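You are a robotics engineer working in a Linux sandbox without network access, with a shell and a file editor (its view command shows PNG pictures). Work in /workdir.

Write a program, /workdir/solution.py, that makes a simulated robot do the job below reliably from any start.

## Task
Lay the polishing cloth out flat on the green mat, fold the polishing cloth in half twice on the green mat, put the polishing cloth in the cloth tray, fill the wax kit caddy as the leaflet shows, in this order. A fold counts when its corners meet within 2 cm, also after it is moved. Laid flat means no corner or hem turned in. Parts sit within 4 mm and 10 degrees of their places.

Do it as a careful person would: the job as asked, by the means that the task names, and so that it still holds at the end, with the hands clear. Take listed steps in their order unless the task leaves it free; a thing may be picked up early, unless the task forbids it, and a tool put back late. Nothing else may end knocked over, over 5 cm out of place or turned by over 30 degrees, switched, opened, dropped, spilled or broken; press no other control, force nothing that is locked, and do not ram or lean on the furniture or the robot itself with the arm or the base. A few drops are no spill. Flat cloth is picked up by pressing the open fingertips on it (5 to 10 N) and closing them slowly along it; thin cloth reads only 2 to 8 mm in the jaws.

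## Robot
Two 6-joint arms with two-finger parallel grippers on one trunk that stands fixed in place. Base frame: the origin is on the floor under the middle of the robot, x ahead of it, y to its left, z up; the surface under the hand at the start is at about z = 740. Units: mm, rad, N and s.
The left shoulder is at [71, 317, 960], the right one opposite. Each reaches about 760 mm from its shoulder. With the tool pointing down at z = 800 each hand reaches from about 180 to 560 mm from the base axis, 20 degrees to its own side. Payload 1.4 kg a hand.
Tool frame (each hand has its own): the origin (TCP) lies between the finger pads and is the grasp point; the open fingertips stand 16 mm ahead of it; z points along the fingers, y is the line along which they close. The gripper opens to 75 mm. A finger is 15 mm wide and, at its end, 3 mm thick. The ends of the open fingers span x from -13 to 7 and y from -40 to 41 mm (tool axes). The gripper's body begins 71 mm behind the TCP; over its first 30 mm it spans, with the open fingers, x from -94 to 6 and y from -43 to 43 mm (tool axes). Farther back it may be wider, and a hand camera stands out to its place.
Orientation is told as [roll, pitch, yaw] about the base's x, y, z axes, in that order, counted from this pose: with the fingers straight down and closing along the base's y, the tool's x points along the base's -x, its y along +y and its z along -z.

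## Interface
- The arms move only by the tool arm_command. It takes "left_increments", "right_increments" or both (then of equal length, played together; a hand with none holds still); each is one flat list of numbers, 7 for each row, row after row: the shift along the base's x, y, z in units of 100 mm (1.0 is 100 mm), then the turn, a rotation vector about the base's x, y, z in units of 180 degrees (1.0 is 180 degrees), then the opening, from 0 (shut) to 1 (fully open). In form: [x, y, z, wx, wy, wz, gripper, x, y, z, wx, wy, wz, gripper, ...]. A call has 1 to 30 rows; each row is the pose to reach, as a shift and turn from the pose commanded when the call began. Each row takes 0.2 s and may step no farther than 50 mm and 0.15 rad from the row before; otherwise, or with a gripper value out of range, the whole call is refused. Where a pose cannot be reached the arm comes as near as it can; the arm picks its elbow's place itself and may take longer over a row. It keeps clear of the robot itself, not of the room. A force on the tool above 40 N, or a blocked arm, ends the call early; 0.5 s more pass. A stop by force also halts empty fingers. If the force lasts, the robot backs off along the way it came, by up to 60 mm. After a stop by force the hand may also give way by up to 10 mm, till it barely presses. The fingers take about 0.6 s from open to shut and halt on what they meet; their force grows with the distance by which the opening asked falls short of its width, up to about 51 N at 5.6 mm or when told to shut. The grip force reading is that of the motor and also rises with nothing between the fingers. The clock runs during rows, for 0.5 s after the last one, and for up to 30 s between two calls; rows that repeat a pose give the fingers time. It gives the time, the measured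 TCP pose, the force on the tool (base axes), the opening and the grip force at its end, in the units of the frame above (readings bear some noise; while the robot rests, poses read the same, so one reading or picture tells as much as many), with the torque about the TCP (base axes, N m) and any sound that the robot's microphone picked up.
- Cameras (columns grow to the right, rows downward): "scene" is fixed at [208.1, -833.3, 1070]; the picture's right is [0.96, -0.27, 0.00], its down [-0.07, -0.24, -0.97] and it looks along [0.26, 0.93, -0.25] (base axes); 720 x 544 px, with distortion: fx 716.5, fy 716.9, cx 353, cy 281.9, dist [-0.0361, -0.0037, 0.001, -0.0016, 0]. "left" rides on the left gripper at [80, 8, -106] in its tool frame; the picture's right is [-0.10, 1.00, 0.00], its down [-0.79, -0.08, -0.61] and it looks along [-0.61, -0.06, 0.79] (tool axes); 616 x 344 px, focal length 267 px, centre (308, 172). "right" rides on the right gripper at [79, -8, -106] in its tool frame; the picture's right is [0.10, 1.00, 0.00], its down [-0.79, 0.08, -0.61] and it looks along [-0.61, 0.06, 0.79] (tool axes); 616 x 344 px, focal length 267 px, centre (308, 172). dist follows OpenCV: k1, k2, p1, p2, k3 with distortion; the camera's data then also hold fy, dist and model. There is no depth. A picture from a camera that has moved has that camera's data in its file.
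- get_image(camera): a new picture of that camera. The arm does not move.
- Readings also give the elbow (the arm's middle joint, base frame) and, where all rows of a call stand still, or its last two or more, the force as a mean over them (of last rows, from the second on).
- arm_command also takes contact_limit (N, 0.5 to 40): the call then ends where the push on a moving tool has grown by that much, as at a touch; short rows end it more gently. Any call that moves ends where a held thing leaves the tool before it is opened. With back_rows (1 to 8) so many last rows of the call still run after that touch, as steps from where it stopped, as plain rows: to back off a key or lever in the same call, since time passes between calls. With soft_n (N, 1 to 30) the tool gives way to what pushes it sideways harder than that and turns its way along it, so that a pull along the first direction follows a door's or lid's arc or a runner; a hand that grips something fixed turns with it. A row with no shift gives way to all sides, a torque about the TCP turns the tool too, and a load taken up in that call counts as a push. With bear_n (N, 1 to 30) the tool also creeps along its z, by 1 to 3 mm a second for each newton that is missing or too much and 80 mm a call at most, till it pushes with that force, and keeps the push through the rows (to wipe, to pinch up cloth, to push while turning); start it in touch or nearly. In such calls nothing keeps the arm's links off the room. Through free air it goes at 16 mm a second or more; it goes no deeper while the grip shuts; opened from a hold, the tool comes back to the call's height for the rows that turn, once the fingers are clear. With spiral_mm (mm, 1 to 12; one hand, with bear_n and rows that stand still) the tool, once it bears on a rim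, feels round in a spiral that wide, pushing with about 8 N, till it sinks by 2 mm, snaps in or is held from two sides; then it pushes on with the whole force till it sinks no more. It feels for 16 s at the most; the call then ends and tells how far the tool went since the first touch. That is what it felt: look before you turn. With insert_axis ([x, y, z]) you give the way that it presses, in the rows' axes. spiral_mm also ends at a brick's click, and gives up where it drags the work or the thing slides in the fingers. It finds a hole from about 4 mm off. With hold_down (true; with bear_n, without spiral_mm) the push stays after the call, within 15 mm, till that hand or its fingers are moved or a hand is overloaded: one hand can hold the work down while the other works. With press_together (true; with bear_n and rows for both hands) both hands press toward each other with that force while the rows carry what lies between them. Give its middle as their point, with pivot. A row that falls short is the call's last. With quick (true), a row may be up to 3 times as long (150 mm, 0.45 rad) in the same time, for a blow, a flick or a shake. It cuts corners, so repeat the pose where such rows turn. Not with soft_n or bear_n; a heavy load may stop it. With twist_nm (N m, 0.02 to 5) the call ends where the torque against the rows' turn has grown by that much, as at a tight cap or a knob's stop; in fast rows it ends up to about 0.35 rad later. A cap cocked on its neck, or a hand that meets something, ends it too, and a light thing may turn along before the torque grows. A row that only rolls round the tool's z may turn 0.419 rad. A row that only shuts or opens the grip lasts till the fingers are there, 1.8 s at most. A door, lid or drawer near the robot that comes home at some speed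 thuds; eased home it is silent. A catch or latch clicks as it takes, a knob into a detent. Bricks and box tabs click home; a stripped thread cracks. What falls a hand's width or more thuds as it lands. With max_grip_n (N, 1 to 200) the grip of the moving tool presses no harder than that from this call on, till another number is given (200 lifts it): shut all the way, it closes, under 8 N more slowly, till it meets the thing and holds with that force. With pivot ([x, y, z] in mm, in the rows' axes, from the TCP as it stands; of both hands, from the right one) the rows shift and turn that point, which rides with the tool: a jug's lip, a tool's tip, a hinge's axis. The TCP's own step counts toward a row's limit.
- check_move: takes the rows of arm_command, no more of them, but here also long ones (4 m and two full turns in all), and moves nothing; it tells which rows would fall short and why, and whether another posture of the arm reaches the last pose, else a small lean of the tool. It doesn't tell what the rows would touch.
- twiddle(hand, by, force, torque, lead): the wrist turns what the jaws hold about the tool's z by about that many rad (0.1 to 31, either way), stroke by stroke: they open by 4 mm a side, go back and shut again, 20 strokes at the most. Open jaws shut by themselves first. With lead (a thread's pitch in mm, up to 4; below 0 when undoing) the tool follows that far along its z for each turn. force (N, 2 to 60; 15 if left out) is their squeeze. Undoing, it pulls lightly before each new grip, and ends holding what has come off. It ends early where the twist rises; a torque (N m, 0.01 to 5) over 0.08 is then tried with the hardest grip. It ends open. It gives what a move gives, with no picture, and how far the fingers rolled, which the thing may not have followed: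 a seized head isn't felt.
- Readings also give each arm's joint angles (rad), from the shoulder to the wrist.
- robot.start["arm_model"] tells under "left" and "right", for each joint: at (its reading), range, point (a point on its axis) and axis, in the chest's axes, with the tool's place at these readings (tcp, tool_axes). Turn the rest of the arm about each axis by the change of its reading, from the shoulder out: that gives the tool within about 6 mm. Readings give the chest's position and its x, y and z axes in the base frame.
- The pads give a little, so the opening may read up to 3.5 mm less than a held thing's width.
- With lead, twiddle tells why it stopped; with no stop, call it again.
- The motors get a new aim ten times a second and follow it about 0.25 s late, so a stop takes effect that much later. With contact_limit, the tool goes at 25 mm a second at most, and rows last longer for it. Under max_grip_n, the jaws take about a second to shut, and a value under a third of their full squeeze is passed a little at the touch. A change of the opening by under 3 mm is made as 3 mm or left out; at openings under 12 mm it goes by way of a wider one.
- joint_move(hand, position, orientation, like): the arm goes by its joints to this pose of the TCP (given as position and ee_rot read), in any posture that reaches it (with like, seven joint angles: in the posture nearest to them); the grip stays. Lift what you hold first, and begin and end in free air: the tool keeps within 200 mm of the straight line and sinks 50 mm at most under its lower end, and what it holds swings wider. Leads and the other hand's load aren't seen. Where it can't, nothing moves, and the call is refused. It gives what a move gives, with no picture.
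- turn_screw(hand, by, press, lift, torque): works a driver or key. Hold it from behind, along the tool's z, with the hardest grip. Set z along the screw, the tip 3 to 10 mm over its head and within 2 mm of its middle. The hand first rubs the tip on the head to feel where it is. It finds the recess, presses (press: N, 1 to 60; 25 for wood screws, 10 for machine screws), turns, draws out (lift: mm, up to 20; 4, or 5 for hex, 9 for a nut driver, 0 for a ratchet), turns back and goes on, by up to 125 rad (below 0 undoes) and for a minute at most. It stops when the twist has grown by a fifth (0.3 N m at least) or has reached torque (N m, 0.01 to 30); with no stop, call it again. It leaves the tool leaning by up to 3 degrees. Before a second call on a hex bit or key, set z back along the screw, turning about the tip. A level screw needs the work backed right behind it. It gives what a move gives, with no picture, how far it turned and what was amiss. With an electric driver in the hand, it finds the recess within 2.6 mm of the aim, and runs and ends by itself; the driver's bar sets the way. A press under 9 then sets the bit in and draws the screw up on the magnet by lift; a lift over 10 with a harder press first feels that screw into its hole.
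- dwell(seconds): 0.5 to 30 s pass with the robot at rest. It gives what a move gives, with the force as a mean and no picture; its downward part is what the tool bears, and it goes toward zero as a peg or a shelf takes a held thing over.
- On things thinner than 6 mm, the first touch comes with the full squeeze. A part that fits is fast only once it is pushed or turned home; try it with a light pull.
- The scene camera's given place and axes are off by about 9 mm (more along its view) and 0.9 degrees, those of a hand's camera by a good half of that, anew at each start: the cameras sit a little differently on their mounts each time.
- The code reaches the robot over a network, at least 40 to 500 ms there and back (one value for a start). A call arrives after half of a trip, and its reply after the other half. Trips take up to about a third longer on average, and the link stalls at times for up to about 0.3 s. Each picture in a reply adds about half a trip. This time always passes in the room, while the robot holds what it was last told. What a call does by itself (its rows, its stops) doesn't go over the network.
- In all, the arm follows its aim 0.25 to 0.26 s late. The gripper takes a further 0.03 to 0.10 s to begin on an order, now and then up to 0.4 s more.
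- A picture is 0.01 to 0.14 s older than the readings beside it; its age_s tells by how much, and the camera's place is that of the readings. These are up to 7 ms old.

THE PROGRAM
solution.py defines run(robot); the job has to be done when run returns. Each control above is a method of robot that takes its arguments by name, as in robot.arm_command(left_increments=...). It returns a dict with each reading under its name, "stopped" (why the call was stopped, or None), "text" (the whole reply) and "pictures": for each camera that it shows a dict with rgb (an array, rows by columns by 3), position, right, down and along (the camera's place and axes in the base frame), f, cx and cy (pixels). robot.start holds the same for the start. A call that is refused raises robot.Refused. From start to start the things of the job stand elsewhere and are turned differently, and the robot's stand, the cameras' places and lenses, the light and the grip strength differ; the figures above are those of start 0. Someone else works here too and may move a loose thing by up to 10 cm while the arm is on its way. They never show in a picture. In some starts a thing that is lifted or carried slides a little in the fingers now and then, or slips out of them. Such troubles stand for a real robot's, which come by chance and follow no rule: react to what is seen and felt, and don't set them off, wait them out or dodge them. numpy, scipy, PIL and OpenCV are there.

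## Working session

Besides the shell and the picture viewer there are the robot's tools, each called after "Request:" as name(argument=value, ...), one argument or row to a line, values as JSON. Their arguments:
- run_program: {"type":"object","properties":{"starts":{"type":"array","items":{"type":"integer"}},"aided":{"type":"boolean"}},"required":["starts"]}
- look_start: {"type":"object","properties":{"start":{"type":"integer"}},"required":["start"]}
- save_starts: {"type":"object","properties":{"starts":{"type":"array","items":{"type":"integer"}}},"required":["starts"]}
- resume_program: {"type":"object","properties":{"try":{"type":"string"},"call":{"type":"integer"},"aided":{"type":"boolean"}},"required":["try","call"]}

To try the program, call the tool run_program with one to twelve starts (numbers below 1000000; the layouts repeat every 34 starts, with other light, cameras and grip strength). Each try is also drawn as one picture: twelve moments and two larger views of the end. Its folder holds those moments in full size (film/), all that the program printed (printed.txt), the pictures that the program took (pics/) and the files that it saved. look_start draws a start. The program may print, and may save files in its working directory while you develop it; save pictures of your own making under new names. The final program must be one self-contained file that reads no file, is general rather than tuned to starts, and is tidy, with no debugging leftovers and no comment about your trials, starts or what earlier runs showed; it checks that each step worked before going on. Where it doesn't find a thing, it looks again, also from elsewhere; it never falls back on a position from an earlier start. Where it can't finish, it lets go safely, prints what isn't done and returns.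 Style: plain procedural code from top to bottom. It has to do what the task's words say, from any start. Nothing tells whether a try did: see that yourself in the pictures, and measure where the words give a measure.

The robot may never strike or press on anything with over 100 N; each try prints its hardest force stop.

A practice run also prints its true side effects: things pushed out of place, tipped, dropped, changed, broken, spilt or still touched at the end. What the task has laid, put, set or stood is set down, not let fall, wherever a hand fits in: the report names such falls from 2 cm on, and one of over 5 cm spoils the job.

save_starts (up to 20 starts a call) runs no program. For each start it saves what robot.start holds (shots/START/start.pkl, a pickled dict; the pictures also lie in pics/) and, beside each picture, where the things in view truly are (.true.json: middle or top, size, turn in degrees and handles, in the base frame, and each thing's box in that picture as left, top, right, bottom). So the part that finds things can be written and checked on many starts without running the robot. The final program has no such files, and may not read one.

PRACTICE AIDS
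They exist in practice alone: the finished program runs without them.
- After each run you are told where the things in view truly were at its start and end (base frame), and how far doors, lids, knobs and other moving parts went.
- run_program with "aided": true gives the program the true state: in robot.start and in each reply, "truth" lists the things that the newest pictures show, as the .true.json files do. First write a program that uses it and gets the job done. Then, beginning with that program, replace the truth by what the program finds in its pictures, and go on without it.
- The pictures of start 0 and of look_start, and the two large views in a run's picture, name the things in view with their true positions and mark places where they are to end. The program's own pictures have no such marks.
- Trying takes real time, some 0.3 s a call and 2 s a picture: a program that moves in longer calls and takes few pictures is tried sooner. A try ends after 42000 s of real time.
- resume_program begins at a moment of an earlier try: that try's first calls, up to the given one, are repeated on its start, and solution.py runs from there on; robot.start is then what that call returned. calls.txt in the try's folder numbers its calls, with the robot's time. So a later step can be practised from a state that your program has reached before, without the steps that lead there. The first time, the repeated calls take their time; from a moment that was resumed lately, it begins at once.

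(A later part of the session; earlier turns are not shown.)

```bash
cd /workdir; cat src/p5_cloth.py
```

```text
# ---------------------------------------------------------------- pinching and laying the cloth

def pinch_options(hand, points, closing, changes, later=(), opening=RIDGE_OPENING, alone=False):
    """Ways to gather a ridge round a point, with the jaws closing along a bearing or changed from it; the best first.

    later lists where the hand is to go with the cloth and by how much it is to turn it till then.
    """
    index, flip, tilt = combinations(np.arange(len(changes)), [0, np.pi], np.arange(-40, 43, 4) * DEG)
    change, point = changes[index], np.broadcast_to(points, (len(changes), 2))[index]
    yaw = closing + change + flip - np.pi / 2
    axes = tool_turn(yaw, tilt)
    places = at_height(point, MAT_Z + 2.5) - apply(axes, np.c_[5.5 * np.clip(tilt * 20, -1, 1), 0 * tilt, 0 * tilt + TIP_AHEAD])
    q = np.array([motor_angles(hand, places + rise * UP, axes) for rise in (0, 45)])
    cost = 0.7 * np.abs(tilt) + np.abs(change) * (opening > 0) + 0.15 * np.abs(q[0, :, 5])
    for xy, turning in later:
        cost += 1.5 / len(later) * np.maximum(np.abs(wrapped(yaw + turning - bearing(xy - SHOULDER[hand][:2]))) - 1.75, 0)
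    usable = np.nonzero((slack(q).min(0) > 0.01) & (slack(q[0] + yielding(hand, q[0], -PINCH_PUSH * UP)) > -0.02))[0]
    gap = np.zeros(0)
    if len(usable):
        gap = clearance(hand, q[:, usable], opening + 8, ("arm",)).min(0)
        if OTHER[hand] in state["holding"] and not alone:
            gap = np.minimum(gap, arms_gap(hand, q[:, usable], state["goal"][OTHER[hand]]).min(0))
    cost[usable] += np.maximum(25 - gap, 0) / 25
    return [{"cost": cost[k], "point": point[k], "place": places[k], "axes": axes[k], "opening": opening, "yaw": yaw[k], "tilt": tilt[k],
             "change": change[k],  #DEV
             "q": q[0, k], "fingers": point[k] + np.outer([-opening / 2, opening / 2], heading(closing + change[k]))}
            for k in sorted(usable[gap > 6], key=lambda k: cost[k])]


def leeway(degrees):
    return np.arange(-degrees, degrees + 1, 7.5) * DEG


def best_pair(options, count=40):
    """The best pinches for both hands that leave a gap between the arms, and their cost; or None."""
    left, right = (options[hand][:count] for hand in HANDS)
    if not left or not right:
        return None
    gap = arms_gap("left", np.array([plan["q"] for plan in left])[:, None], np.array([plan["q"] for plan in right]))
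    cost = np.add.outer([plan["cost"] for plan in left], [plan["cost"] for plan in right]) + np.maximum(25 - gap, 0) / 25
    i, j = np.unravel_index(np.argmin(np.where(gap > 3, cost, np.inf)), cost.shape)
    return {"cost": cost[i, j], "plans": {"left": left[i], "right": right[j]}} if gap[i, j] > 3 else None


def hover(hand, plan):
    return travel(hand, motor_angles(hand, plan["place"] + 40 * UP, plan["axes"]), plan["opening"])


def rows_over(hand, place, axes):
    """Rows to just above a place; fingertips that press first rise straight up, so as not to drag the cloth."""
    start, first = state["goal"][hand], np.zeros((0, 6))
    if state["push"][hand].any():
        position, held = goal_pose(hand)
        first = motor_angles(hand, position + np.outer([0, 7, 13], UP), held)
        start = first[-1]
    return np.vstack([first, line_rows(hand, start, place + 12 * UP, axes, 16)])


def press(plans, push, within=9.0):
    """Set the fingertips down on the cloth, and once more if they come to stand too far from their places."""
    for hand in sorted(plans, key=lambda name: name != near_hand()):
        plan = state["holding"][hand] = plans[hand]
        if length(goal_pose(hand)[0] - plan["place"]) > 45 and not hover(hand, plan):
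            return False
    aims = {hand: plan["place"] for hand, plan in plans.items()}
    for _ in range(2):
        for _ in range(2):
            play({hand: rows_over(hand, aim, plans[hand]["axes"]) for hand, aim in aims.items()})
            astray = [hand for hand in aims if length(tool_pose(hand)[0] - goal_pose(hand)[0]) > 8]
            if not astray:
                break
            log("ASTRAY", astray)  #DEV
            for hand in astray:
                command_afresh(hand)
        settle(aims, 1.5, 2)
        play({hand: motor_angles(hand, *straight(goal_pose(hand), (aim, plans[hand]["axes"]), 2)) for hand, aim in aims.items()},
             rest=2, push=push * np.array([0, 0.2, 0.6, 1]))
        misses = {hand: at_height(tool_pose(hand)[0] - plans[hand]["place"], 0) for hand in aims}
        aims = {hand: aims[hand] - 0.6 * miss for hand, miss in misses.items() if length(miss) > within}
        if not aims:
            break
    for hand in plans:  #DEV
        look(hand)["tag"] = "pinch"  #DEV
    return True


def gather(plans, push):
    """Close the pressing fingers slowly along the cloth, with a plan's shift if it has one. Gives the hands' last poses."""
    poses = {hand: (goal_pose(hand)[0] + plan.get("shift", 0), plan["axes"]) for hand, plan in plans.items()}
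    for _ in range(3):
        counts = {hand: max(int(jaw_width(hand) / 3.9), 1) for hand in plans}
        if play({hand: motor_angles(hand, *straight(goal_pose(hand), poses[hand], count)) for hand, count in counts.items()},
                {hand: np.linspace(jaw_width(hand), 0, count + 1)[1:] for hand, count in counts.items()},
                rest=3, push=push * (1 + 0.05 * (-1) ** np.arange(max(counts.values()) + 3))):
            break
    return poses


def pinch(plans, lift=25.0, within=9.0, push=PINCH_PUSH):
    return press(plans, push, within) and pick_up(plans, lift, push)


def pick_up(plans, lift, push=PINCH_PUSH):
    """Gather a ridge between the pressing fingers and lift it a little. Tells whether every hand holds cloth."""
    play({hand: motor_angles(hand, place + np.outer([0, 0.4, 1], lift * UP), axes) for hand, (place, axes) in gather(plans, push).items()})
    for hand in list(plans) * state.get("detail", 0):  #DEV
        look(hand)["tag"] = "lifted"  #DEV
    log("PINCHED", [(hand, jaw_width(hand), int(plan["change"] / DEG), int(plan["yaw"] / DEG), int(plan["tilt"] / DEG)) for hand, plan in plans.items()])  #DEV
    return holds()


def slide_pressing(shifts, push, opening=None):
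    """Slide the pressing fingertips along the mat, making up for what friction holds them back; they may open meanwhile."""
    poses = {hand: goal_pose(hand) for hand in shifts}
    aims = {hand: poses[hand][0] + at_height(shift, 0) for hand, shift in shifts.items()}
    ends, count = dict(aims), 7 if opening else int(max(length(shift) for shift in shifts.values()) / 9) + 2
    grips = opening and {hand: np.linspace(0, opening, count + 1)[1:] for hand in shifts}
    for _ in range(2):
        rows = {hand: motor_angles(hand, *straight(goal_pose(hand), (aim, poses[hand][1]), count)) for hand, aim in aims.items()}
        free = np.cumprod(np.all([(slack(q) > 0) & (clearance(hand, q, 10.0, ("arm",)) > -2) for hand, q in rows.items()], 0)) > 0
        if not free.all():  #DEV
            log("CUT", free)  #DEV
        drags = {hand: 0.4 * unit(shift) for hand, shift in shifts.items()}
        if not (free.any() and play({hand: q[free] for hand, q in rows.items()}, grips, 0, push, drags) and free.all()):
            break
        short = {hand: (end - tool_pose(hand)[0])[:2] for hand, end in ends.items()}
        aims, count = {hand: aim + at_height(np.clip(short[hand], -10, 10), 0) for hand, aim in aims.items()}, 2
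        if opening or max(map(length, short.values())) < 4:
            break
    for hand in shifts:  #DEV
        look(hand)["tag"] = "slid"  #DEV


def ease_off():
    play({hand: read_angles(hand) for hand in state["holding"]}, rest=1, push=0.3 * BRUSH_PUSH)


def holds():
    return all(jaw_width(hand) > 0.6 for hand in state["holding"])


def let_go(hands=HANDS, opening=40.0, ignore=()):
    """Open those of the hands that hold the cloth and draw them up."""
    hands = [hand for hand in hands if hand in state["holding"]]
    if not hands:
        return
    if any(state["grip"][hand] < opening for hand in hands):
        play({}, {hand: opening * np.array([0.3, 0.6, 1]) for hand in hands})
    for hand in hands * state.get("detail", 0):  #DEV
        look(hand)["tag"] = "opened"  #DEV
    carry({hand: [goal_pose(hand)[0] + 75 * UP] for hand in hands}, 20, ignore=ignore)
    for hand in hands:
        del state["holding"][hand]


def put_down():
    """Lower any cloth that the hands still hold onto the mat, and let go."""
    places = {hand: goal_pose(hand)[0] for hand in state["holding"] if state["grip"][hand] == 0}
    if any(place[2] > MAT_Z + 60 for place in places.values()):
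        spots = {hand: from_local("mat", np.clip(to_local("mat", place), 40 - MAT_HALF, MAT_HALF - 40)) for hand, place in places.items()}
        carry({hand: [at_height(spot, places[hand][2]), at_height(spot, MAT_Z + 35)] for hand, spot in spots.items()}, 30)
    let_go()


def mat_way(angle):
    return heading(errors_of("mat")[2] + angle)


def laying_stops(ends, axes, way, hang, drag, finish=((45, 30), (9, 26), (0, 5))):
    """The hands' points for laying a hanging cloth down along a way, shifted along it where reach demands.

    The lower hem touches down while gliding, so that it trails and does not roll under.
    """
    stops, shifts = [], []
    for behind, height in ((hang + drag, hang + 35), (hang + drag, hang + 10), (hang + drag / 2, hang - 13),
                           (hang / 2 + drag / 2, hang / 2 + 10), *finish):
        points = {hand: at_height(end - behind * way, MAT_Z + TIP_AHEAD + height) for hand, end in ends.items()}
        beyond = np.maximum(to_local("mat", np.array(list(points.values()))).max(0) - MAT_HALF - 5, 0)
        points = {hand: point - turn(2, errors_of("mat")[2]) @ at_height(beyond, 0) for hand, point in points.items()}
        shifts.append(within_reach(points, axes, way) or 0.0)
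        stops.append({hand: point + shifts[-1] * at_height(way, 0) for hand, point in points.items()})
    log("shifts", shifts)  #DEV
    return stops


def lift_and_lay(stops, axes):
    """Lift the pinched cloth till it hangs free and lay it down through the stops. Tells whether it is still held."""
    top = stops[0]
    rise = {hand: at_height(0.6 * goal_pose(hand)[0] + 0.4 * top[hand], 0.3 * goal_pose(hand)[0][2] + 0.7 * top[hand][2]) for hand in top}
    carry({hand: [rise[hand], top[hand]] for hand in top}, 30, axes)
    state.get("detail", 0) and cloth_truth("hanging")  #DEV
    laid = carry({hand: [stop[hand] for stop in stops[1:]] for hand in top}, 22, axes)
    cloth_truth("held")  #DEV
    for hand in list(top) * state.get("detail", 0):  #DEV
        look(hand)["tag"] = "held"  #DEV
    return laid and holds()


def brush(points, shifts):
    """Press the shut fingers of both hands on points of the cloth and slide them. Tells whether that was in reach."""
    options = {}
    for hand in HANDS:
        plans = pinch_options(hand, points[hand], 0.0, leeway(90)[::2], opening=0.0)
        if not plans:
            return False
        beyond = at_height(shifts[hand] + 5 * unit(shifts[hand]), 0)
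        ends = motor_angles(hand, np.array([plan["place"] for plan in plans]) + beyond, np.array([plan["axes"] for plan in plans]))
        gaps = clearance(hand, ends, 8.0, ("arm",))
        options[hand] = sorted((dict(plan, cost=plan["cost"] + 2 * abs(plan["tilt"]) + max(25 - gap, 0) / 25) for plan, end, gap in zip(plans, ends, gaps)
                                if slack(end) > 0.01 and gap > 10 and abs(plan["tilt"]) < 30 * DEG), key=lambda plan: plan["cost"])
    pair = best_pair(options)
    if pair is None:
        return False
    log("ACT brush", [to_local("mat", point) for point in points.values()], shifts, [(int(plan["yaw"] / DEG), int(plan["tilt"] / DEG)) for plan in pair["plans"].values()])  #DEV
    if press(pair["plans"], BRUSH_PUSH, 5.0):
        slide_pressing(shifts, BRUSH_PUSH)
        ease_off()
    let_go(opening=0.0)
    return True


# ---------------------------------------------------------------- spreading the cloth

def flaw(tip):
    """How unlike a true corner of the cloth a tip looks."""
    return max(0, tip["angle"] - 95 * DEG) / (12 * DEG) + max(0, 85 * DEG - tip["angle"]) / (30 * DEG) + min(tip["crooked"], 5) / 4


def later_turns(course, toward):
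    return [(xy, facing - toward[name]) for name, (xy, facing) in course.items()]


def tail_options(hand, tip, course, deeper):
    """Ridges that lead into a gathered tip of the cloth.

    course tells, for each coming lay, where the hand is to go and to which bearing the cloth is to stretch from it.
    """
    toward = {"tail": bearing(-tip["out"])}
    return [dict(plan, toward=toward) for plan in pinch_options(hand, tip["xy"] - (TIP_INSET + deeper) * tip["out"],
                                                                toward["tail"] + np.pi / 2, leeway(90), later_turns(course, toward))]


def corner_options(hand, tip, guide, course, deeper):
    """Ridges along the long hem, which leaves the corner more nearly along guide, with both fingertips just inside."""
    hem, edge = tip["sides"][np.argsort(-tip["sides"] @ guide)]
    inward = unit([edge - (edge @ hem) * hem, hem - (edge @ hem) * edge])
    closing, changes = bearing(inward[0]), leeway(90)
    toward = {"hem": bearing(hem), "diagonal": bearing(2 * hem + edge)}
    depths = (FLAP + deeper, EDGE + deeper) + RIDGE_OPENING / 2 * np.abs(heading(closing + changes) @ inward.T)
    plans = pinch_options(hand, tip["xy"] + depths @ np.linalg.inv(inward).T, closing, changes, later_turns(course, toward))
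    return [dict(plan, toward=toward, lost=np.max((plan["fingers"] - tip["xy"]) @ np.array([hem, edge]).T, 0)) for plan in plans]


def take_tip(hand, tips, options):
    """Pinch the first of the tips that is in reach; after a miss look again and go further inside. Tells whether that worked."""
    for deeper in (0.0, 5.0, 10.0):
        for tip in tips:
            plans = options(tip, deeper)
            if plans:
                break
        else:
            return False
        log("ACT take", hand, to_local("mat", tip["xy"]))  #DEV
        if pinch({hand: plans[0]}):
            return True
        let_go([hand])
        if not holds():
            return False
        tips = sorted(survey(hand, tip["xy"], 90, 300)[1], key=lambda other: 15 * flaw(other) + length(other["xy"] - tip["xy"]))
    return False


def course_of(name, middle, way, span):
    """For each hand its end of a span that lies across a way, and the bearing from there to the other hand."""
    line = across(way) * np.sign(way @ mat_way(0))
    return {hand: {name: (middle + sign * span / 2 * line, bearing(-sign * line))} for hand, sign in zip(HANDS, (1, -1))}


def lay(courses, way, hang, drag, **finish):
    """Hang the cloth from the hands, turn it as their courses tell, and lay it down along a way."""
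    ends, axes = {}, {}
    for hand, course in courses.items():
        grip = state["holding"][hand]
        (ends[hand], turning), = later_turns(course, grip["toward"])
        axes[hand] = tool_turn(grip["yaw"] + turning)
    log("LAY", [to_local("mat", end) for end in ends.values()])  #DEV
    return lift_and_lay(laying_stops(ends, axes, way, hang, drag, **finish), axes)


def near_x(least):
    """The mat's x nearest to the robot at which a hand can still pinch."""
    return max(least, 265 - errors_of("mat")[0])


def triangle_place(depth):
    """Where the middle of the fold is to lie, and the way to lay it, so that both hands reach peaks that deep behind it."""
    y = errors_of("mat")[1]
    way = mat_way(np.sign(y) * np.interp(abs(y), (50, 250), (0, 25 * DEG)))
    return from_local("mat", (near_x(-135), -np.sign(y) * np.interp(abs(y), (50, 250), (0, 85)))) + depth * way, way


def fetch_back(outline):
    """Drag the cloth, from wherever it lies, to the middle of the mat; that also brings out other tips."""
    point, middle = point_inside(outline, outline.mean(0), 28), errors_of("mat")[:2]
    for hand in sorted(HANDS, key=lambda name: length(point - SHOULDER[name][:2])):
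        plans = pinch_options(hand, point, 0.0, leeway(90))
        if plans:
            log("ACT fetch", hand)  #DEV
            park(OTHER[hand])
            if pinch({hand: plans[0]}):
                carry({hand: at_height([point, middle, middle + 70 * unit(middle - point)], MAT_Z + np.array([170, 170, 30]))}, 25)
            return


def diagonal_span(first, second):
    """How far apart hands that have pinched opposite corners at these points can hold them."""
    return min(length(first - second) + 20, DIAGONAL - 2 * TIP_INSET + 6)


def draw_out(outline, tips):
    """Drag the cloth by one tip after the other, till it hangs by a corner and trails the opposite one; take that too.

    Gives the length between the two hands, or None.
    """
    near = near_hand()
    far, side = OTHER[near], 1 if near == "left" else -1
    tail = from_local("mat", (near_x(-115), -side * np.interp(side * errors_of("mat")[1], (0, 150), (135, 165))))
    way = unit(from_local("mat", (110, side * 195)) - tail)
    end = tail + 425 * way
    course = {"tail": (end, bearing(-way))}
    tips = sorted(tips, key=lambda tip: 40 * flaw(tip) - length(tip["xy"] - outline.mean(0)))
    for least in (420, 385, 385, 385):
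        park(far)
        if not take_tip(near, tips, lambda tip, deeper: tail_options(near, tip, course, deeper)):
            fetch_back(survey_cloth()[0])
            return None
        if not lay({near: course}, way, 425, 45):
            return None
        held = tool_pose(near)[0][:2]
        tips = sorted(survey(far, tail + 60 * way, 150, 320)[1], key=lambda tip: 10 * flaw(tip) - length(tip["xy"] - held))
        log("TAIL", [int(length(tip["xy"] - held)) for tip in tips])  #DEV
        if tips and length(tips[0]["xy"] - held) > least:
            later = course_of("tail", *triangle_place(230), 410)[far]
            taken = take_tip(far, tips[:1], lambda tip, deeper: tail_options(far, tip, later, deeper))
            return diagonal_span(state["holding"][far]["point"], held) if taken else None
        let_go()
    return None


def diagonal_pinches(tips):
    """Pinches for both hands at tips that lie as far apart as only opposite corners can; or None."""
    courses = course_of("tail", *triangle_place(230), 410)
    for ends in itertools.permutations(tips, 2):
        line = ends[0]["xy"] - ends[1]["xy"]
        if length(line) > 425 and line[1] > 250:
            pair = best_pair({hand: tail_options(hand, tip, courses[hand], 0.0) for hand, tip in zip(HANDS, ends)})
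            if pair:
                return pair["plans"]
    return None


def peaks_among(tips, middle, way):
    """The tips that can be the free corners of a cloth folded along a diagonal, the best first."""
    peaks = [tip for tip in tips if (middle - tip["xy"]) @ way > 85 and abs((tip["xy"] - middle) @ across(way)) < 170]
    return sorted(peaks, key=lambda tip: 20 * flaw(tip) + (tip["xy"] - middle) @ way)


def take_peaks(middle, way, courses):
    """Take both free corners of the folded triangle, the upper one first. Gives the hand that has that one, or None."""
    spot = middle - 200 * way
    park(OTHER[near_hand()])
    outline, tips, views = survey(near_hand(), spot, 160, 300)
    peaks = sorted(peaks_among(tips, middle, way)[:2], key=lambda tip: -tip["xy"] @ across(way))
    guides = {"left": -across(way), "right": across(way)}
    if len(peaks) == 2:
        traces = [hem_trace(views, outline, tip, guides[hand]) for hand, tip in zip(HANDS, peaks)]
        log("TRACES", np.array(traces) * 1000)  #DEV
        upper = "right" if traces[1] > max(1.2 * traces[0], 0.08) else "left"
        peaks = [peaks[HANDS.index(upper)]]
    elif peaks:
        upper = "left" if (peaks[0]["xy"] - middle) @ across(way) > 0 else "right"
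    else:
        return None
    lower = OTHER[upper]
    park(lower)
    if not take_tip(upper, peaks, lambda tip, deeper: corner_options(upper, tip, guides[upper], {"diagonal": courses[upper]["diagonal"]}, deeper)):
        return None
    grip = state["holding"][upper]
    depth = (middle - grip["point"]) @ way
    over = [at_height(grip["point"] + share * depth * way - aside * guides[upper], MAT_Z + rise * depth)
            for share, rise, aside in ((0.25, 0.62, 0), (0.7, 0.97, 8), (1.25, 1.0, 15))]
    carry({upper: over}, 25, {upper: tool_turn(grip["yaw"] + 0.5 * wrapped(courses[upper]["diagonal"][1] - grip["toward"]["diagonal"]))})
    peaks = peaks_among(survey(lower, spot + 25 * way - 42 * guides[lower], 135, 300)[1], middle, way)
    return upper if take_tip(lower, peaks, lambda tip, deeper: corner_options(lower, tip, guides[lower], courses[lower], deeper)) else None


def nearest_hem():
    """The mat's x nearest to the robot at which the flat cloth may begin."""
    return max(225 - errors_of("mat")[0], 3 - MAT_HALF[0])


def hem_courses(span=LONG - 20):
    x = np.clip(nearest_hem(), -155, -130) + 79
    return course_of("hem", from_local("mat", (x, np.clip(-errors_of("mat")[1] / 10, -12, 12))), -mat_way(0), span)


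def touching_down(hand, shift):
    """The posture with the fingertips on the mat below them, tilted as little as is needed for them to slide on by a shift."""
    place, axes = goal_pose(hand)
    tips, points = at_height(place + TIP_AHEAD * axes[:, 2], MAT_Z + 2.5), place + np.outer([0, 1], at_height(shift, 0))
    options, costs = tilted_postures(hand, points, leaning(hand, points, axes))
    usable = np.isfinite(costs).all(0)
    if usable.any():
        axes = true_pose(hand, options[0, usable][np.argmin(np.abs(EXTRA_TILTS[usable]))])[1]
    return motor_angles(hand, tips - TIP_AHEAD * axes[:, 2], axes)


def lay_by_hem():
    """Lay the cloth toward the robot by the ends of a long hem, of which a flap hangs beyond the fingers.

    The hands back up as they come down, so that the flap falls outward. Then the fingers press and open,
    which undoes the ridge, and draw the hem and the cloth taut.
    """
    span, way = LONG + 4 - sum(grip["lost"][0] for grip in state["holding"].values()), -mat_way(0)
    state["detail"] = 1  #DEV
    if not lay(hem_courses(span), way, SHORT - 61, 70, finish=((0, 42), (4, 26), (26, 3))):
        return False
    play({hand: touching_down(hand, 76 * way) for hand in HANDS}, rest=2, push=BRUSH_PUSH * np.array([0.2, 0.6, 1]))
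    outward = {"left": -across(way), "right": across(way)}
    slide_pressing({hand: 22 * way + 2 * outward[hand] for hand in HANDS}, BRUSH_PUSH, 44.0)
    slide_pressing({hand: 48 * way + 12 * outward[hand] for hand in HANDS}, BRUSH_PUSH)
    ease_off()
    return True


def open_up(outline, tips, shortcut):
    """Find the corners of a crumpled cloth, and lay it down by a long hem. Tells whether that worked.

    Dragged by a corner the cloth trails the opposite one. Laid by these two it shows the other two as peaks,
    and laid by those it shows the first two again, now unfolded; one of each pair makes a long hem.
    With shortcut, opposite corners that already show are taken as they lie.
    """
    plans = shortcut and diagonal_pinches(tips)
    state["detail"] = 0  #DEV
    log("ACT open", bool(plans))  #DEV
    span = (pinch(plans) and diagonal_span(plans["left"]["point"], plans["right"]["point"])) if plans else draw_out(outline, tips)
    middle, way = triangle_place(230)
    if not (span and lay(course_of("tail", middle, way, span), way, 225, 70)):
        return False
    middle = (tool_pose("left")[0] + tool_pose("right")[0])[:2] / 2
    let_go()
    second = triangle_place(215)
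    courses = {hand: {**course_of("diagonal", *second, 375)[hand], **hem_courses()[hand]} for hand in HANDS}
    free = take_peaks(middle, way, courses)
    if not free:
        return False
    span = 4 + length((LONG, SHORT) - sum(grip["lost"] for grip in state["holding"].values()))
    if not lay(course_of("diagonal", *second, span), way, 215, 70):
        return False
    middle = (tool_pose("left")[0] + tool_pose("right")[0])[:2] / 2
    guide = across(way) * (1 if free == "right" else -1)
    let_go([free])
    spot = middle - 214 * way - 90 * guide
    peaks = [tip for tip in peaks_among(survey(free, spot + 30 * way, 130, 300)[1], middle, way) if (tip["xy"] - middle) @ guide < 0]
    return take_tip(free, peaks, lambda tip, deeper: corner_options(free, tip, guide, hem_courses()[free], deeper)) and lay_by_hem()


def corners_of(outline):
    """The outline's outermost points: near left, near right, far right and far left."""
    ahead = frame_of(outline)[1]
    return np.array([outline[np.argmax(outline @ (x * ahead + y * across(ahead)))] for x, y in ((-1, 1), (-1, -1), (1, -1), (1, 1))])


def lies_flat(outline, overhang):
    """Whether the outline has the whole cloth's size and four square corners, at most that far beyond the mat."""
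    corners = corners_of(outline)
    sides, diagonals = length(np.roll(corners, -1, 0) - corners), length(corners[:2] - corners[2:])
    square = [tip["xy"] for tip in tips_of(outline) if tip["angle"] < 113 * DEG]
    log("CORNERS", to_local("mat", corners).round().astype(int).tolist(), "sides", sides.round(), diagonals.round(), "area %.3f" % share_of(outline), [int(tip["angle"] / DEG) for tip in tips_of(outline)])  #DEV
    return (np.all(sides > (LONG - 16, SHORT - 13, LONG - 16, SHORT - 13)) and diagonals.min() > DIAGONAL - 19 and share_of(outline) > 0.955
            and all(any(length(xy - corner) < 15 for xy in square) for corner in corners)
            and np.all(np.abs(to_local("mat", corners)) < MAT_HALF + overhang))


def depth_of(outline):
    """The least depth of a nearly flat cloth from its near to its far hem."""
    middle, ahead = frame_of(outline)
    return min(length(border(outline, point, ahead) - border(outline, point, -ahead)) for point in middle + np.outer([-130, 0, 130], across(ahead)))


def pull_taut(outline):
    """Slide the near corners outward till the cloth is taut and on the mat; where there is no room for that, the far ones.

    Tells whether that was in reach.
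    """
    corners, ahead = corners_of(outline), frame_of(outline)[1]
    local = to_local("mat", corners)
    missing = SHORT - np.minimum((corners[[3, 2]] - corners[:2]) @ ahead, depth_of(outline) + 8)
    room = local[:2, 0] - nearest_hem()
    aside = np.clip(0, -MAT_HALF[1] + 6 - local[:, 1].min(), MAT_HALF[1] - 6 - local[:, 1].max())
    if np.min(room - missing) > -4:
        way, ends, shifts = -1, corners[:2], np.minimum(missing + max(local[2:, 0].max() - MAT_HALF[0] + 8, 14), room + 3)
    else:
        way, ends, shifts = 1, corners[[3, 2]], np.full(2, np.max(missing - room) + 8)
    spread = np.clip((LONG - length(ends[0] - ends[1])) / 2 + 6, 0, 20)
    return brush({hand: point_inside(outline, corner - 11 * way * ahead - 20 * sign * across(ahead), 10) for hand, corner, sign in zip(HANDS, ends, (1, -1))},
                 {hand: way * shift * ahead + (aside + sign * spread) * across(ahead) for hand, shift, sign in zip(HANDS, shifts, (1, -1))})
```

```bash
cd /workdir; cat src/p6_fold.py src/p9_job.py
```

```text
# ---------------------------------------------------------------- folding and stowing the cloth

PUSH_BACK, BITE, REGRIP, DRAG = 16.0, 5.5, 28.0, 16.0  # Lengths across the once folded cloth, from its hems on.
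STRIP, PACKET = (368, 156, 0.465), (190, 165, 0.225)  # Greatest length and width, and least share of the area.


def is_folded(outline, most_length, most_width, least_share):
    """Whether an outline is as small and as full as that of a cloth whose corners meet."""
    corners = fit_rectangle(outline)
    long, wide = length(corners[1:3] - corners[:2])
    log("FOLDED", "%.1f x %.1f" % (long, wide), "share %.3f" % share_of(outline))  #DEV
    if state.get("lenient") and long < most_length + 14 and wide < most_width + 16 and share_of(outline) > least_share - 0.03:  #DEV
        return True  #DEV
    return long < most_length and wide < most_width and share_of(outline) > least_share


def frame_of(outline, near=None):
    """The middle of a nearly oblong outline, and its axis that lies nearest to a way or to the mat's x."""
    corners = fit_rectangle(outline)
    sides = unit(np.roll(corners, -1, 0) - corners)
    return corners.mean(0), sides[np.argmax(sides @ (mat_way(0) if near is None else near))]


def border(outline, point, way):
    """Where a ray from a point inside leaves the outline."""
    along, aside = (outline - point) @ way, np.abs((outline - point) @ across(way))
    return point + way * np.mean(along[np.argsort(aside + 1000 * (along < 0))[:10]])


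def edge_shift(hand, point, inward, aside=np.arange(-44, 45, 4)):
    """How far inward from a point the hand's own camera sees the cloth begin."""
    view, steps = look(hand), np.arange(-30, 30, 0.5)
    view["tag"] = "edge"  #DEV
    points = at_height(point + steps[:, None] * inward + aside[:, None, None] * across(inward), MAT_Z + 1)
    colours, seen = sample(view["soft"], np.clip(project(view, points), -9, 9999)), sees(view, points)
    rows, first = np.arange(len(points)), np.argmax(seen & (colours[..., 0] > 1.3 * colours[..., 1]), 1)
    shifts = steps[first[(first > 5) & seen[rows, first - 5]]]
    log("EDGE", hand, shifts)  #DEV
    return np.median(shifts) if len(shifts) > 2 else 0.0


def bite_of(hand, plan, edge, inward):
    """How far inside an edge of the cloth the hand's camera sees the pressing fingertips."""
    place, axes = tool_pose(hand)
    tips = place + axes @ plan["axes"].T @ (at_height(plan["point"], MAT_Z + 2.5) - plan["place"])
    bite = (tips[:2] - edge) @ inward - edge_shift(hand, edge, inward)
    log("BITE", hand, bite, "aside", (tips[:2] - edge) @ across(inward))  #DEV
    return bite


def press_at_edge(hand, plan, edge, inward, bite):
    """Press with the fingertips that far inside an edge, guided by the hand's camera. Gives the plan as corrected, or None."""
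    plan = shifted(plan, edge + bite * inward - plan["point"])
    miss = 0.0
    if not state["push"][hand].any():
        if not hover(hand, plan):
            return None
        miss = -edge_shift(hand, edge, inward)
    for share in (1.0, 0.8, 0.7):
        plan = shifted(plan, -share * miss * inward)
        if not press({hand: plan}, PINCH_PUSH, 99):
            return None
        miss = bite_of(hand, plan, edge, inward) - bite
        if abs(miss) < 1 + bite / 4:
            break
    return dict(plan, bite=bite + miss)


def shifted(plan, shift):
    return dict(plan, place=plan["place"] + at_height(shift, 0), point=plan["point"] + shift)


def crosswise_pair(hem, crease):
    """Pinches at both ends of a folded strip's short middle line, with both cameras toward the crease; or None.

    The hand at the hem pinches upright, and then leans outward and drags the strip to make room for the other.
    """
    inward, pairs = unit(crease - hem), []

    def options(hand, point, changes, opening):
        return [plan for plan in pinch_options(hand, point, bearing(inward) + np.pi / 2, changes, (), opening, True) if plan["axes"][:2, 0] @ inward > 0]

    for outer in HANDS:
        first = min(options(outer, hem + BITE * inward, leeway(0), WIDE_RIDGE), key=lambda plan: abs(plan["tilt"] - 3 * DEG), default=None)
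        pair = first and best_pair({outer: options(outer, hem + (REGRIP - DRAG) * inward, leeway(0), 20.0),
                                    OTHER[outer]: options(OTHER[outer], crease - (DRAG + 12) * inward, leeway(7.5), 70.0)}, 200)
        if pair:
            pairs.append(dict(pair, outer=outer, first=first, cost=pair["cost"] + 2 * abs(first["tilt"] - 3 * DEG)))
    return min(pairs, key=lambda pair: pair["cost"], default=None)


def forward(way):
    """A way or its opposite, whichever leads away from the robot."""
    return way * np.sign(way[0])


def strip_places():
    """Places on the mat for the once folded cloth, with the way from its hems to its crease and a cost; the cheapest first."""
    places = []
    for degrees in (140, -140, 128, -128, 154, -154, 116, -116, 167, -167, 180):
        way = heading(degrees * DEG)
        room = np.maximum(MAT_HALF + 3 - np.abs(way) * SHORT / 4 - np.abs(across(way)) * LONG / 2, 0)
        xs, ys = (np.r_[np.linspace(-half, half, 1 + int(half // 16)), np.outer((-1, 1), half + np.array(beyond)).ravel()]
                  for half, beyond in zip(room, ((15, 38), (40,))))
        for place in np.transpose(combinations(xs, ys)):
            overhang, start = np.abs(place) - room, np.abs(place - 160 * way) + 165 * np.abs(across(way)) - MAT_HALF - 5
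            places.append((np.maximum(overhang, 0).sum() / 25 + np.maximum(start, 0).sum() / 300, from_local("mat", place), mat_way(degrees * DEG)))
    return sorted(places, key=lambda place: place[0])


def strip_place():
    """The middle of the once folded cloth, and the way across it, at which both hands can best work on it."""
    best = (np.inf, None, None)
    for cost, middle, way in strip_places():
        pair = cost + 1.2 < best[0] and crosswise_pair(middle - SHORT / 4 * way, middle + SHORT / 4 * way)
        if not pair or cost + pair["cost"] + 0.2 > best[0]:
            continue
        laying = {hand: pinch_options(hand, middle + (SHORT / 4 - 15) * way + side * (LONG / 2 - 16) * across(forward(way)), bearing(way), leeway(15))
                  for hand, side in zip(HANDS, (1, -1))}
        if not all(laying.values()):
            continue
        shifts = [within_reach({hand: at_height(plans[0]["point"] - behind * way, MAT_Z + height) for hand, plans in laying.items()},
                               {hand: plans[0]["axes"] for hand, plans in laying.items()}, way, most)
                  for behind, height, most in ((235, 170, 60), (120, 90, 20), (65, 46, 20))]
        if None not in shifts:
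            cost += pair["cost"] + 0.4 * sum(plans[0]["cost"] for plans in laying.values()) + np.abs(shifts).sum() / 60
            best = min(best, (cost, middle, way), key=lambda option: option[0])
    if best[1] is None:
        raise GiveUp("there is no place to fold the cloth")
    log("ACT strip", best[0])  #DEV
    return best[1:]


def fold_lengthwise(outline, place, way):
    """Pinch both ends of the long middle line, so that the halves hang side by side, and lay them down at a place."""
    middle, ahead = frame_of(outline)
    turning, options, ends = wrapped(bearing(forward(way)) - bearing(ahead)), {}, {}
    for hand, sign in zip(HANDS, (1, -1)):
        inside = middle + sign * (LONG / 2 - 28) * across(ahead)
        point = (border(outline, inside, ahead) + border(outline, inside, -ahead)) / 2
        point = border(outline, point, sign * across(ahead)) - sign * 16 * across(ahead)
        ends[hand] = place + (SHORT / 4 - 20) * way + sign * (LONG / 2 - 14) * across(forward(way))
        options[hand] = pinch_options(hand, point, bearing(ahead), leeway(15), [(ends[hand], turning)], 46.0)
    pair = best_pair(options)
    if pair is None:
        return False
    axes = {hand: tool_turn(plan["yaw"] + turning) for hand, plan in pair["plans"].items()}
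    log("ACT fold", pair["cost"], to_local("mat", place), bearing(way) / DEG)  #DEV
    held = pinch(pair["plans"], within=2.2) and lift_and_lay(laying_stops(ends, axes, way, SHORT / 2 - 22, 115, ((67, 30), (9, 26), (0, 5))), axes)
    if held:
        let_go(opening=24.0)
    return held


def towed(start, way):
    """Points for a hand that tows the folded cloth from a start into the tray, and how far the cloth has turned at each."""
    centre, share = state["fixtures"]["tray"][0][:2], np.linspace(0, 1, 41)[1:, None]
    end = centre + 75 * unit(centre - start)
    for _ in range(4):
        points = (1 - share) ** 2 * start + 2 * share * (1 - share) * (start + 45 * way) + share ** 2 * end
        tail, ways = start - 120 * way, []
        for point in points:
            ways.append(unit(point - tail))
            tail = point - 120 * ways[-1]
        end = centre + 82 * ways[-1]
    return points, wrapped(bearing(np.array(ways)) - bearing(way))


def towing_plan(ridge, way):
    """How the right hand can take the folded cloth's standing crease, lean forward with it and tow it to the tray; or None."""
    plans = pinch_options("right", ridge, bearing(way), leeway(0), (), 44.0, True)
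    if not plans:
        return None
    index, lean = combinations(np.arange(len(plans)), np.array([50, 45, 40, 35, 30, 20]) * DEG)
    axes = spun(lean[:, None] * np.cross(UP, at_height(way, 0))) @ np.array([plan["axes"] for plan in plans])[index]
    ends = at_height(ridge + 28 * way, MAT_Z + 11) - TIP_AHEAD * axes[..., 2]
    q = np.array([motor_angles("right", ends - back * axes[..., 2], axes) for back in (0, 55)])
    points, turning = towed(ridge + 38 * way, way)
    there = motor_angles("right", at_height(points[-1], MAT_Z + 30), turn(2, turning[-1]) @ axes)
    cost = np.array([plan["cost"] for plan in plans])[index] + 3 * (50 * DEG - lean) + 3 * np.clip(-slack(there), 0, 0.5)
    cost[(slack(q).min(0) < 0.01) | (clearance("right", q, 30.0, ("arm",)).min(0) < 1)] = np.inf
    best = np.argmin(cost)
    return {"cost": cost[best], "upright": plans[index[best]], "leaning": dict(plans[index[best]], place=ends[best], axes=axes[best]),
            "lean": lean[best], "there": slack(there[best]), "turning": turning[-1],  #DEV
            } if np.isfinite(cost[best]) else None


def second_lay(plans, inward, span, holder):
    """Where and which way the hands can best lay down the twice folded cloth: their last places and axes, and the way."""
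    places, best = [], (np.inf,)
    for degrees, x, y in itertools.product(np.arange(-195, 16, 15), (0, -35, 35, -70, 70), (0, -35, 35, -70, 70, 105)):
        way = mat_way(degrees * DEG)
        end, line = from_local("mat", (x, y)) + 85 * way, across(way) * np.sign(across(way) @ inward)
        turning = wrapped(bearing(line) - bearing(inward))
        corners = end + np.array([[20, 75], [20, -75], [-160, 75], [-160, -75], [-230, 60], [-230, -60]]) @ [way, line]
        if np.all(np.abs(to_local("mat", corners)) < MAT_HALF - np.array([3, 3, 3, 3, -10, -10])[:, None]):
            places.append((0.3 * abs(turning) + 0.5 * ((degrees + 90) * DEG) ** 2 + length((x, y)) / 300, end, way, line, turning))
    for cost, end, way, line, turning in sorted(places, key=lambda place: place[0]):
        if cost + 0.3 > best[0]:
            break
        ends = {holder: end + span / 2 * line, OTHER[holder]: end - span / 2 * line}
        axes, q = {hand: tool_turn(plan["yaw"] + turning, plan["tilt"]) for hand, plan in plans.items()}, {}
        for hand in HANDS:
            points = at_height(ends[hand] - np.outer([-5, 120, 245], way), MAT_Z + TIP_AHEAD + np.array([5, 89, 175]))
            options, costs = tilted_postures(hand, points, leaning(hand, points, axes[hand]))
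            q[hand], cost = options[np.arange(3), np.argmin(costs, 1)], cost + costs.min(1) @ (1, 0.3, 0.3)
        cost += np.nan_to_num(np.maximum(22 - arms_gap("left", q["left"], q["right"]), 0)) @ (1, 0.5, 0.5) / 50
        towing = cost + 0.3 < best[0] and towing_plan(end, way)
        if towing and cost + towing["cost"] < best[0]:
            best = (cost + towing["cost"], ends, axes, way)
    if len(best) == 1:
        raise GiveUp("there is no place to lay down the folded cloth")
    log("ACT lay2", best[0], to_local("mat", sum(best[1].values()) / 2), bearing(best[3]) / DEG)  #DEV
    return best[1:]


def strip_frame(outline, way):
    """The middles of a folded strip's hems and of its crease, and the way from those to this."""
    middle, inward = frame_of(outline, way)
    middle = (border(outline, middle - 40 * inward, across(inward)) + border(outline, middle - 40 * inward, -across(inward))) / 2
    return border(outline, middle, -inward), border(outline, middle, inward), inward


def close_round(hand, plan, height):
    """Lower the open jaws round a standing ridge, clear of the flat cloth beside it, and shut them."""
    state["holding"][hand] = plan
    slide(hand, plan["place"] + height * UP, plan["axes"], 12)
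    settle([hand])
    look(hand)["tag"] = "around"  #DEV
    return pick_up({hand: plan}, 2.0, 0.0)


def ridge_end(hand, edge, inward):
    """The top of the arch that a standing ridge makes in an edge of the cloth, as a hand sees it from outside."""
    edge = edge + edge_shift(hand, edge, inward, np.r_[-75:-44:5, 45:76:5]) * inward
    view = look(hand)
    view["tag"] = "arch"  #DEV
    aside, heights = np.arange(-20, 20.1, 0.5), np.arange(3, 70, 0.5)
    points = at_height(edge + np.tile(aside[:, None, None], (1, len(heights), 1)) * across(inward), MAT_Z + heights)
    red, green, _ = np.moveaxis(sample(view["soft"], np.clip(project(view, points), -9, 9999)), -1, 0)
    cloth = (red > 1.25 * green) & (red > 35)
    arch = np.where(cloth.any(1), np.argmax(cloth, 1), 0)
    top = np.nonzero(arch >= arch.max() - 8)[0]
    log("ACT arch", aside[top].mean(), heights[arch.max()])  #DEV
    return at_height(edge + aside[top].mean() * across(inward), MAT_Z + heights[arch.max()])


def raise_hems(hand, plan, hem, inward):
    """Gather a ridge in both hems of the strip. Gives the point of the hems' edge at which it stands, or None.

    A pinch takes one layer only, so the upper hem is pushed back first; it then rides on the lower one's ridge.
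    """
    plan = press_at_edge(hand, plan, hem, inward, 15.0)
    if not plan:
        return None
    hem, bared = plan["point"] - 15 * inward, 0.0
    for most in (PUSH_BACK, 8, 6):
        slide_pressing({hand: min(PUSH_BACK - bared, most) * inward}, BRUSH_PUSH)
        bared = bite_of(hand, plan, hem, inward) - plan["bite"]
        if bared > PUSH_BACK - 4.5:
            break
    ease_off()
    plan = press_at_edge(hand, plan, hem, inward, BITE)
    return plan["point"] - BITE * inward if plan and pick_up({hand: plan}, 4.0) else None


def fold_crosswise(outline, way):
    """Raise a ridge along the strip's short middle line, hang the strip by both its ends, and lay it down sideways.

    Gives the middle of the new crease, which still stands up, and the way in which the cloth was laid; or None.
    """
    hem, crease, inward = strip_frame(outline, way)
    pair = crosswise_pair(hem, crease)
    if pair is None:
        return None
    plans, outer, holder = pair["plans"], pair["outer"], OTHER[pair["outer"]]
    log("ACT fold2", outer, pair["cost"], [(hand[0], int(plan["change"] / DEG), int(plan["yaw"] / DEG), int(plan["tilt"] / DEG)) for hand, plan in [*pair["plans"].items(), ("first", pair["first"])]])  #DEV
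    park(holder)
    hem = raise_hems(outer, pair["first"], hem, inward)
    if hem is None:
        return None
    cloth_truth("hem")  #DEV
    plan = shifted(dict(plans[outer], opening=34.0), hem + REGRIP * inward - plans[outer]["point"])
    play({}, {outer: np.array([10.0, 20, plan["opening"]])})
    slide(outer, goal_pose(outer)[0] + 24 * UP, step=12)
    slide(outer, plan["place"] + 28 * UP - 12 * at_height(plan["axes"][:2, 2], 0), plan["axes"], 14)
    if not close_round(outer, plan, 7.0):
        return None
    cloth_truth("again")  #DEV
    carry({outer: [plan["place"] + at_height(-DRAG * inward, 24)]}, 5)
    cloth_truth("dragged")  #DEV
    look(outer)["tag"] = "dragged"  #DEV
    crease = hem + (SHORT / 2 - DRAG) * inward
    plan = shifted(dict(plans[holder], opening=50.0), crease - 12 * inward - plans[holder]["point"])
    if not hover(holder, plan):
        return None
    apex = ridge_end(holder, crease, -inward)
    if not close_round(holder, shifted(plan, apex[:2] - crease), max(apex[2] - MAT_Z - 14, 6)):
        return None
    cloth_truth("rim")  #DEV
    span = length((goal_pose("left")[0] - goal_pose("right")[0])[:2]) + 2
    log("ACT span", span)  #DEV
    ends, axes, way = second_lay(plans, inward, span, holder)
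    if not lift_and_lay(laying_stops(ends, axes, way, LONG / 2 - 22, 90, ((75, 32), (48, 12), (0, 9))), axes):
        return None
    ridge = sum(goal_pose(hand)[0] + TIP_AHEAD * goal_pose(hand)[1][:, 2] for hand in HANDS)[:2] / 2
    let_go(opening=20.0)
    return ridge, way


def draw_even(plans):
    """Take the folded cloth by its standing crease, lean that forward and draw it a little, so that all layers reach equally far."""
    place, axes = plans["leaning"]["place"], plans["leaning"]["axes"]
    log("ACT even", plans["upright"]["tilt"] / DEG, plans["lean"] / DEG, plans["there"], plans["turning"] / DEG)  #DEV
    park("left")
    if not (hover("right", plans["upright"]) and close_round("right", plans["upright"], 10.0)):
        return False
    cloth_truth("taken")  #DEV
    slide("right", place, axes, 4)
    look("right")["tag"] = "drawn"  #DEV
    cloth_truth("drawn")  #DEV
    play({}, {"right": np.array([8.0, 16, 22])})
    slide("right", place - 55 * axes[:, 2] + 4 * UP, axes, 12, rest=5)
    look("right")["tag"] = "clear"  #DEV
    cloth_truth("clear")  #DEV
    return True


def stow(ridge, way):
    """Even out the folded cloth, take it by its last crease and tow it over the rim into the tray, so that its layers stay together."""
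    plans = towing_plan(ridge, way)
    if not (plans and draw_even(plans)):
        return False
    plan = plans["leaning"]
    slide("right", plan["place"] + 3 * UP, plan["axes"], 10, grip=30.0)
    settle(["right"])
    look("right")["tag"] = "around"  #DEV
    if not pick_up({"right": plan}, 4.0, 0.0):
        return False
    cloth_truth("taken")  #DEV
    points, turning = towed(plan["place"][:2], way)
    axes, run = turn(2, turning) @ plan["axes"], np.r_[0, np.cumsum(length(np.diff(points, axis=0)))]
    fingers = at_height(points[-1], MAT_Z) + hand_points(22.0) @ axes[-1].T
    low = next((z for z in range(22, 38, 3) if wall_distance(fingers + z * UP, state["fixtures"]["tray"]).min() > 1), 38)
    points = at_height(points, MAT_Z + np.minimum(np.minimum(36 + 1.3 * run, 96), low + 1.1 * (run[-1] - run)))
    log("ACT stow", low, bearing(turn(2, turning[-1])[:2, :2] @ way) / DEG)  #DEV
    carry({"right": points[:22]}, 14, {"right": axes[21]}, ("tray",))
    cloth_truth("lifted")  #DEV
    held = carry({"right": points[22:]}, 14, {"right": axes[-1]}, ("tray",)) and holds()
    cloth_truth("held")  #DEV
    look("right")["tag"] = "held"  #DEV
    if held:
        let_go(opening=22.0, ignore=("tray",))
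    return held


def lies_in_tray():
    """Whether the cloth is still folded and has the tray all round it."""
    outline, views = survey_cloth_at_tray()
    if outline is None:
        return False
    ring = at_height(outline + 6 * outward_of(outline), MAT_Z + 2)
    blue = np.concatenate([sample(colour_shares(view)["blue"], np.clip(project(view, ring), -9, 9999))[sees(view, ring)] for view in views])
    log("RING", "%.2f" % blue.mean(), to_local("mat", outline.mean(0)), outline.mean(0) - state["fixtures"]["tray"][0][:2])  #DEV
    return is_folded(outline, *PACKET) and (blue.mean() > 0.8 or length(outline.mean(0) - state["fixtures"]["tray"][0][:2]) < 30 and blue.mean() > 0.5)
# ---------------------------------------------------------------- the job

PATIENCE = 3000.0  # After so many seconds the cloth is not begun on again.


def attempt(step, *arguments):
    """Run a step on the cloth and leave the cloth lying, whatever comes of it. Gives the step's result, or None."""
    try:
        result = step(*arguments)
    except (GiveUp, ValueError, IndexError):
        log("TROUBLE", traceback.format_exc())  #DEV
        result = None
    put_down()
    log("DONE", step.__name__, bool(result))  #DEV
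    return result


def smoothed():
    """Pull a nearly flat cloth taut, and again while that helps. Gives its outline and tips."""
    (outline, tips), least = survey_cloth(), 0.75
    for _ in range(3):
        share = share_of(outline)
        if share < least or lies_flat(outline, 5) or not attempt(pull_taut, outline):
            break
        (outline, tips), least = survey_cloth(), min(share + 0.03, 0.94)
    return outline, tips


def lay_flat():
    """Open up the cloth till it lies flat on the mat. Gives its outline."""
    for number in range(12):
        outline, tips = smoothed()
        if lies_flat(outline, 15):
            log("FLAT")  #DEV
            return outline
        if state["reading"]["time_s"] > PATIENCE:
            break
        if time.time() - state["t0"] > state.get("cap", 1e9):  #DEV
            break  #DEV
        attempt(open_up, outline, tips, number % 2 == 1)
    raise GiveUp("the cloth could not be laid flat")


def put_cloth_away():
    """Lay the cloth flat, fold it twice and put it in the tray. Where a step comes out badly, begin again."""
    place, way = strip_place()
    for _ in range(8):
        if not attempt(fold_lengthwise, lay_flat(), place, way):
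            continue
        outline = survey_cloth()[0]
        crease = is_folded(outline, *STRIP) and attempt(fold_crosswise, outline, way)
        if not (crease and is_folded(survey_cloth()[0], *PACKET)):
            continue
        survey_tray()
        if attempt(stow, *crease) and lies_in_tray():
            log("STOWED")  #DEV
            return
    raise GiveUp("the cloth could not be folded and put in the tray")


def let_go_of_all():
    """Set down what the hands hold, where they are, and draw them clear."""
    put_down()
    if state["load"]:
        place = goal_pose("left")[0]
        slide("left", at_height(place, TABLE_Z + 40), step=5, contact_limit=10)
        release_part(state["carried"], place, goal_pose("left")[1])


def run(robot):
    wake(robot)
    left_to_do = ["lay the cloth flat, fold it twice and put it in the tray", "fill the caddy"]
    try:
        survey_room(calibrate())
        put_cloth_away()
        left_to_do.pop(0)
        fill_caddy()
    except GiveUp as trouble:
        print("Stopped, as %s. Not done: %s." % (trouble, "; ".join(left_to_do)))
        let_go_of_all()
    for hand in HANDS:
        park(hand)
```

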